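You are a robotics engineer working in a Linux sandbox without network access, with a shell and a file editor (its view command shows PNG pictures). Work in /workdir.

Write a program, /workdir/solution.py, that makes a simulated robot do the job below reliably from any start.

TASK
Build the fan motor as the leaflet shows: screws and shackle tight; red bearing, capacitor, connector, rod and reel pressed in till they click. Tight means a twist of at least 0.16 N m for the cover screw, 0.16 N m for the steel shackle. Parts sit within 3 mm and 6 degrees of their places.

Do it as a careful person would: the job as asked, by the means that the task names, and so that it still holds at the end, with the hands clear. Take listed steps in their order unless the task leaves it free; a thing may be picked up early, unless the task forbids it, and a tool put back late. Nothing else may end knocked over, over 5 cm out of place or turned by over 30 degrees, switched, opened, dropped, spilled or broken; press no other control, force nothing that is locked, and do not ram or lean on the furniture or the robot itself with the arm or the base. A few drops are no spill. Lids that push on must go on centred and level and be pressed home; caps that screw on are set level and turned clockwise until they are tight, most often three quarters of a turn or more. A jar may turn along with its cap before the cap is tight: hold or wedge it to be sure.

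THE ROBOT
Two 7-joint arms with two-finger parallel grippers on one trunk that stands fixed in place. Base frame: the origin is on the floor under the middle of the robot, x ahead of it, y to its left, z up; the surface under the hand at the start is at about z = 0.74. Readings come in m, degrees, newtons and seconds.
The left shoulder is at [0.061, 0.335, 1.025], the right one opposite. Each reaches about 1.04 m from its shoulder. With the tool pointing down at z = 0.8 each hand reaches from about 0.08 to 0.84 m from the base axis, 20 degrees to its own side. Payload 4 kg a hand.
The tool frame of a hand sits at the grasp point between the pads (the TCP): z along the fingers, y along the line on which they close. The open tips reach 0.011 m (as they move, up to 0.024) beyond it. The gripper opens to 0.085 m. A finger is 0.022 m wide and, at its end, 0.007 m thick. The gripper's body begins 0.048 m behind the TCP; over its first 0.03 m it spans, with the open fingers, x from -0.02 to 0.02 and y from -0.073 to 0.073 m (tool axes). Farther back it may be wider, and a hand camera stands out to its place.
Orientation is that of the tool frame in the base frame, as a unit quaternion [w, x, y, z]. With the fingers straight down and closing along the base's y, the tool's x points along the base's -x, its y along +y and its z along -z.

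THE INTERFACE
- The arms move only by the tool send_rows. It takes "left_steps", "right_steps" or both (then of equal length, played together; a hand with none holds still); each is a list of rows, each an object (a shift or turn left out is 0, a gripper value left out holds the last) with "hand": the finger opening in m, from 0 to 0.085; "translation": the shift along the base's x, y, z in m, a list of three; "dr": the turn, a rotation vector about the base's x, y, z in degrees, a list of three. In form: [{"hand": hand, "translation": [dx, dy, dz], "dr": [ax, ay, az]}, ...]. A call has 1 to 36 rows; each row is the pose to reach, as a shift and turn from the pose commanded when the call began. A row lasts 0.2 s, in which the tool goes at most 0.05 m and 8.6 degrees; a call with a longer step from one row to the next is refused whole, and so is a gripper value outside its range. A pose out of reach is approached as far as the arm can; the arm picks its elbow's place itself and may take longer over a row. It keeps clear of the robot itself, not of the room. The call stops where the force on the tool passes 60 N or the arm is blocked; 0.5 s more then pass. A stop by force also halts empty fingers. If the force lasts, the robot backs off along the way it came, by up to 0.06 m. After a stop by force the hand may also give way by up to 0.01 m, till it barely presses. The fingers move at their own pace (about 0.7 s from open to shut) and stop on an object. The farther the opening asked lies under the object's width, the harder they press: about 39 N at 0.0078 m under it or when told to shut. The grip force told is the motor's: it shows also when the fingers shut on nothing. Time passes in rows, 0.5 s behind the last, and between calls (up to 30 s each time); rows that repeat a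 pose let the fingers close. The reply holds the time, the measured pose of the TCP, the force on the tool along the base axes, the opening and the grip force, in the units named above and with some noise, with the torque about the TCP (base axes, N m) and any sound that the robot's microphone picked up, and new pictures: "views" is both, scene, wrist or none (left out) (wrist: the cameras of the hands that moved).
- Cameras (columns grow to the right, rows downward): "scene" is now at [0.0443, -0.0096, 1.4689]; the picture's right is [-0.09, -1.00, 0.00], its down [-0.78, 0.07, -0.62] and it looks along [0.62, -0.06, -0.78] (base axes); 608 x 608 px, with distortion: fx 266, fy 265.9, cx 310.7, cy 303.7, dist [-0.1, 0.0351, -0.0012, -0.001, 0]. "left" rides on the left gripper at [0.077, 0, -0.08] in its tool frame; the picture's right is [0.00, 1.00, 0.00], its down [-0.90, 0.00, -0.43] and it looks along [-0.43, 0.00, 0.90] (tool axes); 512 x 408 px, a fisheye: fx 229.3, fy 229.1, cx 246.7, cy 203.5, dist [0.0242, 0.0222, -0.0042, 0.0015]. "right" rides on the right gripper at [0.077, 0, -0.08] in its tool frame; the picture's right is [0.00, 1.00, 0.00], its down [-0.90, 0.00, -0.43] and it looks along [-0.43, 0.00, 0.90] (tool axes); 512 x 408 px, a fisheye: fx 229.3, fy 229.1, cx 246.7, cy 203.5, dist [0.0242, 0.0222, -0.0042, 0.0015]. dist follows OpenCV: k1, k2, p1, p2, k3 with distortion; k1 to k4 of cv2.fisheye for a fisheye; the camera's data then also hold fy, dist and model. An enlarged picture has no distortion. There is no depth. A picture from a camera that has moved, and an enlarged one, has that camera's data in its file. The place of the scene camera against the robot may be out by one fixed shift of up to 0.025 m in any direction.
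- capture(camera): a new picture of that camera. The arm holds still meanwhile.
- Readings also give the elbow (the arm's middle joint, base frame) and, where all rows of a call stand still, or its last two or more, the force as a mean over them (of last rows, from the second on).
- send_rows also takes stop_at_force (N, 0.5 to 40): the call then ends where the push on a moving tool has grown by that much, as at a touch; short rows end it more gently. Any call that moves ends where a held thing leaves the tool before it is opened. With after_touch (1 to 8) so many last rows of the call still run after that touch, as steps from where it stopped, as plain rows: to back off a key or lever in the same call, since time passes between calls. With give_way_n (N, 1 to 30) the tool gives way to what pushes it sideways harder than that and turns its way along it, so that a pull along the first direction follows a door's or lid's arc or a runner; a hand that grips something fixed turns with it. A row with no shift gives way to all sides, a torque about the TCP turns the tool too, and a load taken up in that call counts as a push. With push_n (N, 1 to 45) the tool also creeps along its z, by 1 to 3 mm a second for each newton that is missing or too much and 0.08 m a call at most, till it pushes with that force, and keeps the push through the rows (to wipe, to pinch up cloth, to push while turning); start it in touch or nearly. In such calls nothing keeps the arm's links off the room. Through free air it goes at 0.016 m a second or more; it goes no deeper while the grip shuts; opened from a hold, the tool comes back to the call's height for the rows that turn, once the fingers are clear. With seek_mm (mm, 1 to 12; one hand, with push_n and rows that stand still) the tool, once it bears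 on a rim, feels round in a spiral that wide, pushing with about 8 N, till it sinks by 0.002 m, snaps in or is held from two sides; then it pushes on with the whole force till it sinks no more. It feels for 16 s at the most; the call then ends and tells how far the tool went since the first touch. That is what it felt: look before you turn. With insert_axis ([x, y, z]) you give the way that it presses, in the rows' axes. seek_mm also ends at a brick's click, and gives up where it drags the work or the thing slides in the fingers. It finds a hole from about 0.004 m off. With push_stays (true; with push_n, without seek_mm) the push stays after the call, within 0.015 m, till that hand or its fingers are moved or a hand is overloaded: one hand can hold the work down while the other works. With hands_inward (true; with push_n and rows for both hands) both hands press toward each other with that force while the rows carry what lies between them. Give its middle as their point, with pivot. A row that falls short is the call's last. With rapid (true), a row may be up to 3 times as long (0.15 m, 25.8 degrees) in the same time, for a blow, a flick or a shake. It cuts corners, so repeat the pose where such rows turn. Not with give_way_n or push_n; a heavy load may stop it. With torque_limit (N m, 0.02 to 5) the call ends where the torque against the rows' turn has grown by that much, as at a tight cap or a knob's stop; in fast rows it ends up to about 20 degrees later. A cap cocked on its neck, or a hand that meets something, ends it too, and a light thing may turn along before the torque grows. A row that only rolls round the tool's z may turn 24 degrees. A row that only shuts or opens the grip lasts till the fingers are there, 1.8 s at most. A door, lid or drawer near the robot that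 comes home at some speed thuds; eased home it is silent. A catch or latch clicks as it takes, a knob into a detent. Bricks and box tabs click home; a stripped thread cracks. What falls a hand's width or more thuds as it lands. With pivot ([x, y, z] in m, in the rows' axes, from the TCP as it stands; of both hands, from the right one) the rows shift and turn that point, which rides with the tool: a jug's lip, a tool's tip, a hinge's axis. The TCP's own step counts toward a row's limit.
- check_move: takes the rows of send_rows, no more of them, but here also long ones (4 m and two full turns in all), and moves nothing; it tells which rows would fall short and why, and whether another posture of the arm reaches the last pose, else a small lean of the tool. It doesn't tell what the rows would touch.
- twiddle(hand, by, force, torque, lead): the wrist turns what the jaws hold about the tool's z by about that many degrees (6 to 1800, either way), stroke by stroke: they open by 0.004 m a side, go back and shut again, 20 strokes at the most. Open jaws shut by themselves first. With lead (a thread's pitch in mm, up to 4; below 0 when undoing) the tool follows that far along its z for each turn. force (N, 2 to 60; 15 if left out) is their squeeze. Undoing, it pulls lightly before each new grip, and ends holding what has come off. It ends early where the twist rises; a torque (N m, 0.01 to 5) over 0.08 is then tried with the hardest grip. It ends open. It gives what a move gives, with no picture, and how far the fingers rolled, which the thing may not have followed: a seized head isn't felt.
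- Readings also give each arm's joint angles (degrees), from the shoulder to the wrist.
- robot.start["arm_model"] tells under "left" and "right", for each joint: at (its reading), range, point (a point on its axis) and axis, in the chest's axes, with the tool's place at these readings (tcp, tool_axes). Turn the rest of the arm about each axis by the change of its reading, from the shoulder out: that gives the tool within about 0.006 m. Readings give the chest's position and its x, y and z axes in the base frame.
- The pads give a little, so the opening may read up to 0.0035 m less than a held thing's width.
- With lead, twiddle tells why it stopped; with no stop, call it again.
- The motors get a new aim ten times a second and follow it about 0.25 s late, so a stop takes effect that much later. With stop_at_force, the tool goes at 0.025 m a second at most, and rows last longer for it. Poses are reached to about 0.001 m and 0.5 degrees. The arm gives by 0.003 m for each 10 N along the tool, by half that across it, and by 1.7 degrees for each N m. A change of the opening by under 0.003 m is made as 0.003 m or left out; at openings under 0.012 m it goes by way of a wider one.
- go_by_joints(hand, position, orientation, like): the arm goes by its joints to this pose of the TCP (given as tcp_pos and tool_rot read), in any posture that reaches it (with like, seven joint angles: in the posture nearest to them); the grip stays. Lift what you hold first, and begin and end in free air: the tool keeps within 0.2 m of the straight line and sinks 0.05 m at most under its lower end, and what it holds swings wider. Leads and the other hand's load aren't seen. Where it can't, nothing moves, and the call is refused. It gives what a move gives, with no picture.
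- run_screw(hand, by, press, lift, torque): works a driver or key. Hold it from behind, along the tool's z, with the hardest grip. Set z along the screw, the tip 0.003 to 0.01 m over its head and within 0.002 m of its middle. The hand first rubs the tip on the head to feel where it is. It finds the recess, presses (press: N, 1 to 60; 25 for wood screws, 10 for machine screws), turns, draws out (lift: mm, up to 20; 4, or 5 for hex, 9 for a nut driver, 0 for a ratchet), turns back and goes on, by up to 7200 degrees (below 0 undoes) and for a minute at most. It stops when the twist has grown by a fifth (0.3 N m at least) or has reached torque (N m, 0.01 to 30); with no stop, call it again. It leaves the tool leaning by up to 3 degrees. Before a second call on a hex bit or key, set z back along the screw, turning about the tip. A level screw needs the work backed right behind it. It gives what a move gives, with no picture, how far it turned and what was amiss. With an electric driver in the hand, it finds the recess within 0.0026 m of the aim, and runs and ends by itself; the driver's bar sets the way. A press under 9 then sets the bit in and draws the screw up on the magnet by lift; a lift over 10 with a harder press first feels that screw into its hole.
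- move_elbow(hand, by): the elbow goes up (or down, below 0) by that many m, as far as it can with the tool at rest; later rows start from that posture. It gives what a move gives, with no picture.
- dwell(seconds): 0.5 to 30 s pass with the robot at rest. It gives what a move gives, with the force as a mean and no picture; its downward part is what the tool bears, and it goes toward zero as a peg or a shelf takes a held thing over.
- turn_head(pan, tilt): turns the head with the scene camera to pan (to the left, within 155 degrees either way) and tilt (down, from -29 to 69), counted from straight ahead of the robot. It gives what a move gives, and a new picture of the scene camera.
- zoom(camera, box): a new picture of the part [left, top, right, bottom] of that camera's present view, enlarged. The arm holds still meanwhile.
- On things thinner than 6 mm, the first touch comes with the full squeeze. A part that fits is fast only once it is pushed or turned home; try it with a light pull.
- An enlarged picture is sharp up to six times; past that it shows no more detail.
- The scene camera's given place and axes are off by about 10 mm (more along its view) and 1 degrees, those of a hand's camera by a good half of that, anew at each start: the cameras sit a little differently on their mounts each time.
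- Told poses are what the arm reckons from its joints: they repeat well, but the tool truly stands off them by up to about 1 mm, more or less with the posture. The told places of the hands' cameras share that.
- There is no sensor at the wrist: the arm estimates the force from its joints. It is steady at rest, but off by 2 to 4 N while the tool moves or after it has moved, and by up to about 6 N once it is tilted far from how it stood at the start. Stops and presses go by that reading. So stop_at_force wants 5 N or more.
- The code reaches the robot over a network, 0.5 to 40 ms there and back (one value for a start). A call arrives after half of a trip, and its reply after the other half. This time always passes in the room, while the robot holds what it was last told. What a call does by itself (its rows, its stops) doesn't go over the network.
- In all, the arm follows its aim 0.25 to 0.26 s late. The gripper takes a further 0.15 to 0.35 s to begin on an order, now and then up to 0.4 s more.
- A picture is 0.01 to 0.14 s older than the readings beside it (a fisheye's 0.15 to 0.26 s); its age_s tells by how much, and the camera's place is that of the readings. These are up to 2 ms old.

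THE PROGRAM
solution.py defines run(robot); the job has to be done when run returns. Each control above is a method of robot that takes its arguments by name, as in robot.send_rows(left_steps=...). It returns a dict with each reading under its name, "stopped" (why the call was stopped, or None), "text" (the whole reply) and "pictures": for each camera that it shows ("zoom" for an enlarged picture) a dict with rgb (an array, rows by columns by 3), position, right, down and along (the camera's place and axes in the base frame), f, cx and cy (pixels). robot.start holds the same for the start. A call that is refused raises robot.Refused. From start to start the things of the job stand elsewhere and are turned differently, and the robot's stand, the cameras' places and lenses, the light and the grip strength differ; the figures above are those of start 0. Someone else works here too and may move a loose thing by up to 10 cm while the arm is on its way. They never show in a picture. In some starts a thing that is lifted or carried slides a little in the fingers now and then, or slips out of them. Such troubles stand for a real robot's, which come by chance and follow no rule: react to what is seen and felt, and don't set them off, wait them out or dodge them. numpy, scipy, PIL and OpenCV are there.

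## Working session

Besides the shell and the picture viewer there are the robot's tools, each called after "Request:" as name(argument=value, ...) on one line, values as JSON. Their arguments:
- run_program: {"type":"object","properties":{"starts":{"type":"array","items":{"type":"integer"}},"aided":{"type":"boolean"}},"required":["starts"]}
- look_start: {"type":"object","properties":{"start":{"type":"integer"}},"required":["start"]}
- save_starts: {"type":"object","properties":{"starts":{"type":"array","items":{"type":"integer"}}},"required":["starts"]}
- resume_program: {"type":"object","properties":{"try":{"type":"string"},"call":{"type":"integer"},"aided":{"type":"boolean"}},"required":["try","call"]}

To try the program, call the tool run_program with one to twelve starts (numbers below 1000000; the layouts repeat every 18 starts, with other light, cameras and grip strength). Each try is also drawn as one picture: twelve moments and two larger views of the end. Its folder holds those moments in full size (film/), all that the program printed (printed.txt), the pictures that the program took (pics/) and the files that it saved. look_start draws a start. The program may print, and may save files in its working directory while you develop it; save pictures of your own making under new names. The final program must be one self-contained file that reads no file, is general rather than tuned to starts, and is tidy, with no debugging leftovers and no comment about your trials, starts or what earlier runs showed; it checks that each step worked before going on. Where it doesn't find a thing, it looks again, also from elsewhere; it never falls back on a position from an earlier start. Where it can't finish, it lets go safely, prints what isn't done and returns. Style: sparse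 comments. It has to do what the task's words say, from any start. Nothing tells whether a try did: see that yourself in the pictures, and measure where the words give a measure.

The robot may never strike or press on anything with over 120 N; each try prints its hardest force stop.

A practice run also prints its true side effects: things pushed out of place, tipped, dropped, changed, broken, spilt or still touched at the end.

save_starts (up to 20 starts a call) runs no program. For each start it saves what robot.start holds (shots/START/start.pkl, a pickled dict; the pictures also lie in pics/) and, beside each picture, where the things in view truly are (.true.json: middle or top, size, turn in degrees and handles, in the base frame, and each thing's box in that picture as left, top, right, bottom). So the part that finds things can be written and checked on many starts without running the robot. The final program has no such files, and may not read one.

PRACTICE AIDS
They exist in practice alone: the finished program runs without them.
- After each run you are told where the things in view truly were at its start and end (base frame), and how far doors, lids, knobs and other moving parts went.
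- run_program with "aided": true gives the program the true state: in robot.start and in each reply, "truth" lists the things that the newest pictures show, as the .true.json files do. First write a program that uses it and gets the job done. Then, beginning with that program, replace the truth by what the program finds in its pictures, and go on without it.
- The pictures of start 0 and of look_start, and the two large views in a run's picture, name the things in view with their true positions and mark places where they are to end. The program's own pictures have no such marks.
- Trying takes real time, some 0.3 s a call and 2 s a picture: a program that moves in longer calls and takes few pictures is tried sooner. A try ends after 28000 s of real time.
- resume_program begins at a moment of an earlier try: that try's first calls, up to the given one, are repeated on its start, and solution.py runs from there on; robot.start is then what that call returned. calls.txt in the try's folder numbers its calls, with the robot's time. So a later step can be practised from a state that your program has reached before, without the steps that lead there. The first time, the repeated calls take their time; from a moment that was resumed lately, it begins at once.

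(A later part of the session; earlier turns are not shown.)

View /tmp/m.png

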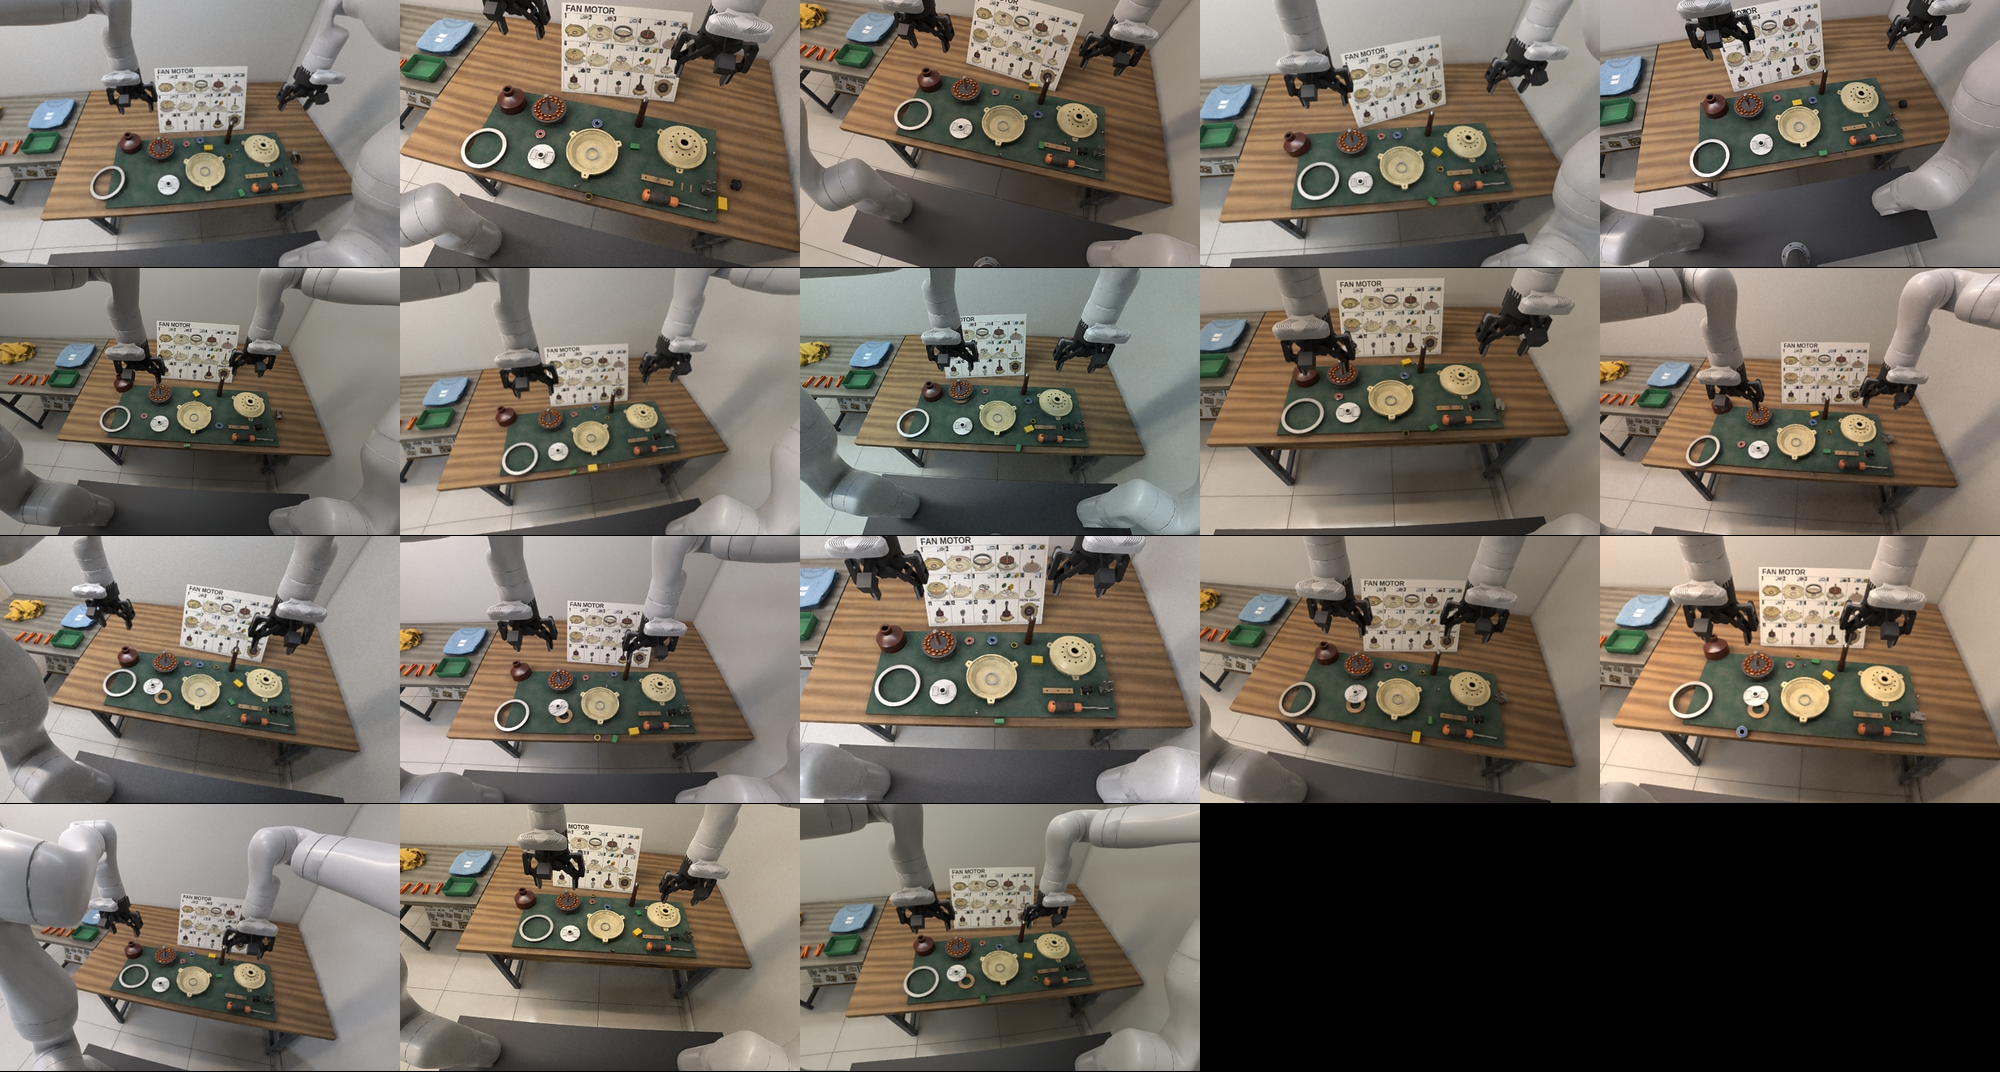

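```bash
cd /workdir; ls; ls src dev; wc -l src/* dev/*; cat src/a_geom.py src/b_parts.py
```

```text
dev
pics
runs
shots
solution.py
src
start0
dev:
__pycache__
base.py
hdr.py
m3.pkl
mont.py
tools.py
truth.py

src:
a_geom.py
b_parts.py
c_vision.py
d_arm.py
    190 src/a_geom.py
     92 src/b_parts.py
    180 src/c_vision.py
    133 src/d_arm.py
      0 dev/__pycache__
     42 dev/base.py
     44 dev/hdr.py
      0 dev/m3.pkl
     22 dev/mont.py
    100 dev/tools.py
      6 dev/truth.py
    809 total
"""Builds the fan motor. Lengths are in millimetres and angles in degrees, except in calls to the robot."""
import itertools
from collections import namedtuple

import cv2
import numpy as np
from scipy.spatial import Delaunay
from scipy.spatial.transform import Rotation

X, Y, Z = np.eye(3)


def unit(v):
    v = np.asarray(v, float)
    return v / np.maximum(np.linalg.norm(v, axis=-1, keepdims=True), 1e-9)


def norm(v):
    return float(np.linalg.norm(v))


def turn(axis, degrees):
    return Rotation.from_rotvec(unit(axis) * degrees, degrees=True).as_matrix()


def rotvec(matrix):
    return Rotation.from_matrix(matrix).as_rotvec(degrees=True)


def angle(a, b):
    return float(np.degrees(np.arccos(np.clip(unit(a) @ unit(b), -1, 1))))


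def swing(a, b):
    """The shortest turn that takes direction a to direction b."""
    axis = np.cross(a, b)
    return turn(axis if norm(axis) > 1e-9 else np.cross(a, [0.6, 0.8, 0.1]), angle(a, b))


def flat(v):
    return np.array([v[0], v[1], 0.0])


def bearing_of(v):
    return float(np.degrees(np.arctan2(v[1], v[0])))


def wrap(degrees, period=360):
    return (degrees + period / 2) % period - period / 2


class Pose:
    def __init__(self, p=(0, 0, 0), R=np.eye(3)):
        self.p, self.R = np.array(p, float), np.array(R, float)

    def __matmul__(self, other):
        return Pose(self.R @ other.p + self.p, self.R @ other.R)

    def __call__(self, points):
        return np.asarray(points, float) @ self.R.T + self.p

    def __add__(self, shift):
        return Pose(self.p + shift, self.R)

    def __sub__(self, shift):
        return Pose(self.p - shift, self.R)

    def inv(self):
        return Pose(-self.R.T @ self.p, self.R.T)

    def turned(self, R, about):
        return Pose(about + R @ (self.p - about), R @ self.R)

    @property
    def tilt(self):
        return angle(self.R[:, 2], Z)

    @property
    def yaw(self):
        return bearing_of((swing(self.R[:, 2], Z) @ self.R)[:, 0])


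# ---------------------------------------------------------------- solids

# Edges are rows of start, end and the normals of both faces; smooth edges show only as outlines.
Solid = namedtuple("Solid", "triangles edges sharp")


def lathe(profile, sides=24, smooth=()):
    """A solid of revolution about z; the (radius, z) profile runs from below round the outside to the top."""
    profile = np.array(profile, float)
    closed = profile[0, 0] > 0 and profile[-1, 0] > 0 and len(profile) > 2
    a = np.arange(sides + 1) * 2 * np.pi / sides
    spokes = np.c_[np.cos(a), np.sin(a), 0 * a]
    between = unit(spokes[1:] + spokes[:-1])
    rings = [r * spokes / np.cos(np.pi / sides) ** (2 / 3) + z * Z for r, z in profile]
    count = len(profile)
    triangles, edges, sharp, normals = [], [], [], {}
    for i in range(count if closed else count - 1):
        j = (i + 1) % count
        dr, dz = unit(profile[j] - profile[i])
        normals[i] = n = dz * between - dr * Z
        low, high = rings[i], rings[j]
        if profile[i, 0] > 0:
            triangles.append(np.stack([low[:-1], low[1:], high[1:]], 1))
        if profile[j, 0] > 0:
            triangles.append(np.stack([low[:-1], high[1:], high[:-1]], 1))
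        if dz:
            edges.append(np.stack([low[:-1], high[:-1], n, np.roll(n, 1, 0)], 1))
            sharp += [False] * sides
    for i in range(count):
        if profile[i, 0] > 0:
            after, before = normals.get(i), normals.get((i - 1) % count)
            after, before = (before if after is None else after), (after if before is None else before)
            edges.append(np.stack([rings[i][:-1], rings[i][1:], after, before], 1))
            sharp += [i not in smooth] * sides
    return Solid(np.concatenate(triangles), np.concatenate(edges), np.array(sharp))


def prism(polygon, z0, z1):
    """A counter-clockwise polygon drawn out along z."""
    polygon = np.array(polygon, float)
    low, high = (np.c_[polygon, np.full(len(polygon), z)] for z in (z0, z1))
    low2, high2 = np.roll(low, -1, 0), np.roll(high, -1, 0)
    n = unit(np.cross(low2 - low, Z))
    up = np.tile(Z, (len(n), 1))
    cap = [t for t in Delaunay(polygon).simplices
           if cv2.pointPolygonTest(polygon.astype(np.float32), tuple(polygon[t].mean(0)), False) > 0]
    cap = np.array(cap)
    triangles = np.concatenate([np.stack([low, low2, high2], 1), np.stack([low, high2, high], 1),
                                high[cap], low[cap[:, ::-1]]])
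    edges = np.concatenate([np.stack([low, low2, n, -up], 1), np.stack([high, high2, n, up], 1),
                            np.stack([low, high, n, np.roll(n, 1, 0)], 1)])
    return Solid(triangles, edges, np.einsum("ij,ij->i", edges[:, 2], edges[:, 3]) < 0.8)


def box(x0, x1, y0, y1, z0, z1):
    return prism([(x0, y0), (x1, y0), (x1, y1), (x0, y1)], z0, z1)


def spot(x, y, z, radius):
    return moved(lathe([(radius, 0.05), (0, 0.05)], 12), Pose((x, y, z)))


def moved(solid, pose):
    edges = np.concatenate([pose(solid.edges[:, :2]), solid.edges[:, 2:] @ pose.R.T], 1)
    return Solid(pose(solid.triangles), edges, solid.sharp)


def squeezed(solid, factors):
    edges = np.concatenate([solid.edges[:, :2] * factors, unit(solid.edges[:, 2:] / factors)], 1)
    return Solid(solid.triangles * factors, edges, solid.sharp)


def hidden(points, eye, triangles):
    """Which points lie behind one of the triangles, seen from the eye."""
    t = (triangles - eye).astype(np.float32)
    n = np.cross(t[:, 1] - t[:, 0], t[:, 2] - t[:, 0])
    facing = np.einsum("ij,ij->i", n, t[:, 0]) < -1e-6
    t, n = t[facing], unit(n[facing]).astype(np.float32)
    rays = (points - eye).astype(np.float32)
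    behind = rays @ n.T < np.einsum("ij,ij->i", n, t[:, 0]) - 0.12
    for k in range(3):
        behind &= rays @ np.cross(t[:, k], t[:, k - 1]).T >= 0
    return behind.any(1)


class Shape:
    def __init__(self, spacing, *solids):
        self.solids = solids
        self.triangles = np.concatenate([s.triangles for s in solids])
        edges, sharp = np.concatenate([s.edges for s in solids]), np.concatenate([s.sharp for s in solids])
        along = edges[:, 1] - edges[:, 0]
        length = np.linalg.norm(along, axis=1)
        count = np.maximum(1, np.round(length / spacing)).astype(int)
        self.source = which = np.repeat(np.arange(len(edges)), count)
        share = np.concatenate([(np.arange(c) + 0.5) / c for c in count])
        self.points = edges[which, 0] + share[:, None] * along[which]
        self.tangents, self.normals, self.sharp = unit(along)[which], edges[which, 2:], sharp[which]
        self.lengths = (length / count)[which]
        self.corners = np.unique(self.triangles.reshape(-1, 3).round(2), axis=0)
        self.low, self.high = self.corners.min(0), self.corners.max(0)
        self.middle = np.array([0, 0, (self.low[2] + self.high[2]) / 2])
        self.radius = np.linalg.norm(self.corners - self.middle, axis=1).max()

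    def outline(self, eye):
        """The indices of the edge points that show from the eye, given in the shape's frame."""
        front = np.einsum("ikj,ij->ik", self.normals, eye - self.points) > 0
        shown = np.flatnonzero(np.where(self.sharp, front.any(1), front[:, 0] != front[:, 1]))
        return shown[~hidden(self.points[shown], eye, self.triangles)]
# ---------------------------------------------------------------- the parts, with z up and the origin at the foot

EAR_ANGLES = (180, 60, -60)
EAR_RADIUS = 85.0
UPRIGHT = Pose(R=[[0, 0, 1], [1, 0, 0], [0, 1, 0]])


def ears(z0, z1):
    ear = prism([(77, -11.6), (92.6, -9.3), (93.6, -8), (93.6, 8), (92.6, 9.3), (77, 11.6)], z0, z1)
    return [moved(s, Pose(R=turn(Z, a))) for a in EAR_ANGLES for s in (ear, spot(EAR_RADIUS, 0, z1, 2.8))]


def circle_of(count, radius, phase=0.0):
    return [radius * turn(Z, phase + 360 * i / count)[:2, 0] for i in range(count)]


def race(outer, seal, bore, height):
    return Shape(1.2, lathe([(outer - 0.8, 0), (outer, 1), (outer, height - 1), (outer - 0.8, height),
                             (seal[0], height), (seal[1], height), (bore + 0.8, height), (bore, height - 1),
                             (bore, 0.5)], 32))


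def pocket(y, half_x, half_y, z0, z1):
    return [box(-half_x - 1.5, half_x + 1.5, y + s * half_y - 0.75 + 0.75 * s, y + s * half_y + 0.75 + 0.75 * s, z0, z1)
            for s in (-1, 1)] + [box(s * (half_x + 0.75) - 0.75, s * (half_x + 0.75) + 0.75, y - half_y, y + half_y, z0, z1)
                                 for s in (-1, 1)]


def fork(x0, x1):
    prong = [(3.4, 36), (14.9, 36), (12, 49.7), (5.8, 49.7), (3.4, 45.3)]
    return [moved(s, UPRIGHT) for s in (prism(prong, x0, x1), prism([(-y, z) for y, z in prong[::-1]], x0, x1),
                                        box(-14.9, 14.9, 18.9, 36, x0, x1))]


POCKETS = {"capacitor": -26.0, "connector": 24.0}
SHAPES = {
    "base": Shape(3, lathe([(0, 0), (52, 0), (79.2, 18.3), (79.2, 29), (75.7, 29), (74.5, 27.7), (74.5, 21.4),
                            (64.1, 21.5), (50.5, 4), (22, 3), (22.1, 8.8), (17.1, 8.8), (16.3, 3), (0, 3)], 48),
                  *ears(19, 29)),
    "red bearing": race(16, (13, 9.2), 6.2, 10),
    "ring": Shape(3, lathe([(74, 0), (74, 11.5), (74, 14), (61.3, 14), (61.3, 11.5), (61.3, 0)], 48)),
    "stator": Shape(2, lathe([(0, 0), (6, 0), (6, 15), (59.6, 15), (59.6, 29.2), (9.5, 29.2), (9.5, 34.4),
                              (7.4, 34.4), (7.4, 92.8), (6, 94.3), (0, 94.3)], 32)),
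    "spacer": Shape(1.2, lathe([(11.4, 0), (11.4, 8), (8.5, 8), (7.75, 7), (7.75, 0.5)], 32)),
    "blue bearing": race(17.5, (14.5, 10.8), 7.75, 11),
    "cover": Shape(3, lathe([(79.2, 0), (79.2, 10.4), (68, 10.4), (53.2, 24.2), (24.1, 24.2), (24.1, 35),
                             (12.15, 35), (12.15, 32), (19, 32), (19, 21), (52, 21), (74.5, 7), (74.5, 0)], 48),
                   *ears(0, 4), *[spot(x, y, 24.2, 3.3) for x, y in circle_of(12, 39.6)]),
    "screw": Shape(0.6, lathe([(0, 0), (2.4, 0), (2.4, 12), (4.5, 12), (4.5, 15), (3.5, 16.1), (0, 16.1)], 20)),
    "bracket": Shape(2, lathe([(11.6, 0), (11.6, 6), (42.2, 6), (42.2, 9.3), (11.6, 9.3), (11.6, 18.6), (8.6, 18.6),
                               (7.8, 17.8), (7.8, 0)], 32),
                     *pocket(POCKETS["capacitor"], 18.3, 8.8, 9.3, 13.3),
                     *pocket(POCKETS["connector"], 14.3, 6.8, 9.3, 13.3)),
    "capacitor": Shape(1.5, box(-18, 18, -8.5, 8.5, 0, 26), *[spot(x, 0, 26, 1.8) for x in (-10, 10)]),
    "connector": Shape(1.2, box(-14, 14, -6.5, 6.5, 0, 18), *[spot(x, 0, 18, 2.2) for x in (-9, 0, 9)]),
    "rod": Shape(2, lathe([(0, 0), (13.4, 0), (13.4, 43), (10.25, 43), (10.25, 123.5), (5.8, 123.5), (5.8, 138.5),
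                           (0, 138.5)])),
    "canopy": Shape(2.5, lathe([(51, 0), (48.2, 35.4), (17.9, 57.8), (17.9, 78), (11.5, 78), (10.9, 77), (10.9, 56),
                                (46, 34), (49, 0)], 40)),
    "shackle": Shape(1.5, lathe([(0, 0), (13.9, 0), (13.9, 16)]), box(-14.5, 14.5, -14.9, 14.9, 16, 18.9),
                     *fork(11.5, 14.5), *fork(-14.5, -11.5)),
    "reel": Shape(1.2, lathe([(0, 0), (2.9, 0), (2.9, 7.5), (15, 7.5), (16.7, 9), (16.7, 13), (14, 18), (16.7, 23),
                              (16.7, 27), (15, 28.5), (2.9, 28.5), (2.9, 36), (0, 36)], 32, smooth=(4, 5, 7, 8))),
    "driver": Shape(2, lathe([(0, 0), (0.8, 0), (2.85, 4), (2.95, 15), (2.95, 102.7)], 16, smooth=(1, 2)),
                    squeezed(lathe([(0, 102.7), (9.9, 102.7), (12.9, 105.2), (13.9, 110.7), (12.8, 126.1), (16.2, 145),
                                    (16.9, 166), (17, 188), (16.3, 197), (9.5, 202.5), (0, 204)],
                                   smooth=(1, 2, 3, 5, 6, 8, 9)), (0.91, 1, 1))),
}


def finger_tip(width):
    """How far the tips reach beyond the TCP."""
    return np.sqrt(57.15 ** 2 - (width / 2 - 6.2) ** 2) - 32.6


def hand_boxes(width):
    """The hand as boxes in the tool's frame: the pads come first."""
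    gap, tip = width / 2, finger_tip(width)
    finger = [(-11, 11, gap, gap + 6.5, tip - 37.5, tip), (-7.5, 7.5, gap + 6.5, gap + 13.5, tip - 40, tip - 6),
              (-17.5, 17.5, gap + 1, gap + 34, tip - 56, tip - 39), (-19.5, 19.5, 8, 63 + width / 6, -95, tip - 54)]
    fingers = [(b[0], b[1], *sorted((s * b[2], s * b[3])), b[4], b[5]) for b in finger for s in (1, -1)]
    return np.array(fingers + [(-15, 15, -30, 30, -100, -48), (-38, 38, -38, 38, -180, -98),
                               (-56, -29, -21, 21, -123, -83), (30, 101, -17, 17, -126, -81),
                               (30, 84, -46, 46, -174, -130), (-46, 46, -46, 46, -340, -180)], float)


def pads(width):
    return Shape(1.2, *[box(*b) for b in hand_boxes(width)[:2]])


def hand_triangles(width):
    return np.concatenate([box(*b).triangles for b in hand_boxes(width)[:9] + [-0.6, 0.6] * 3])wc: dev/__pycache__: Is a directory
```

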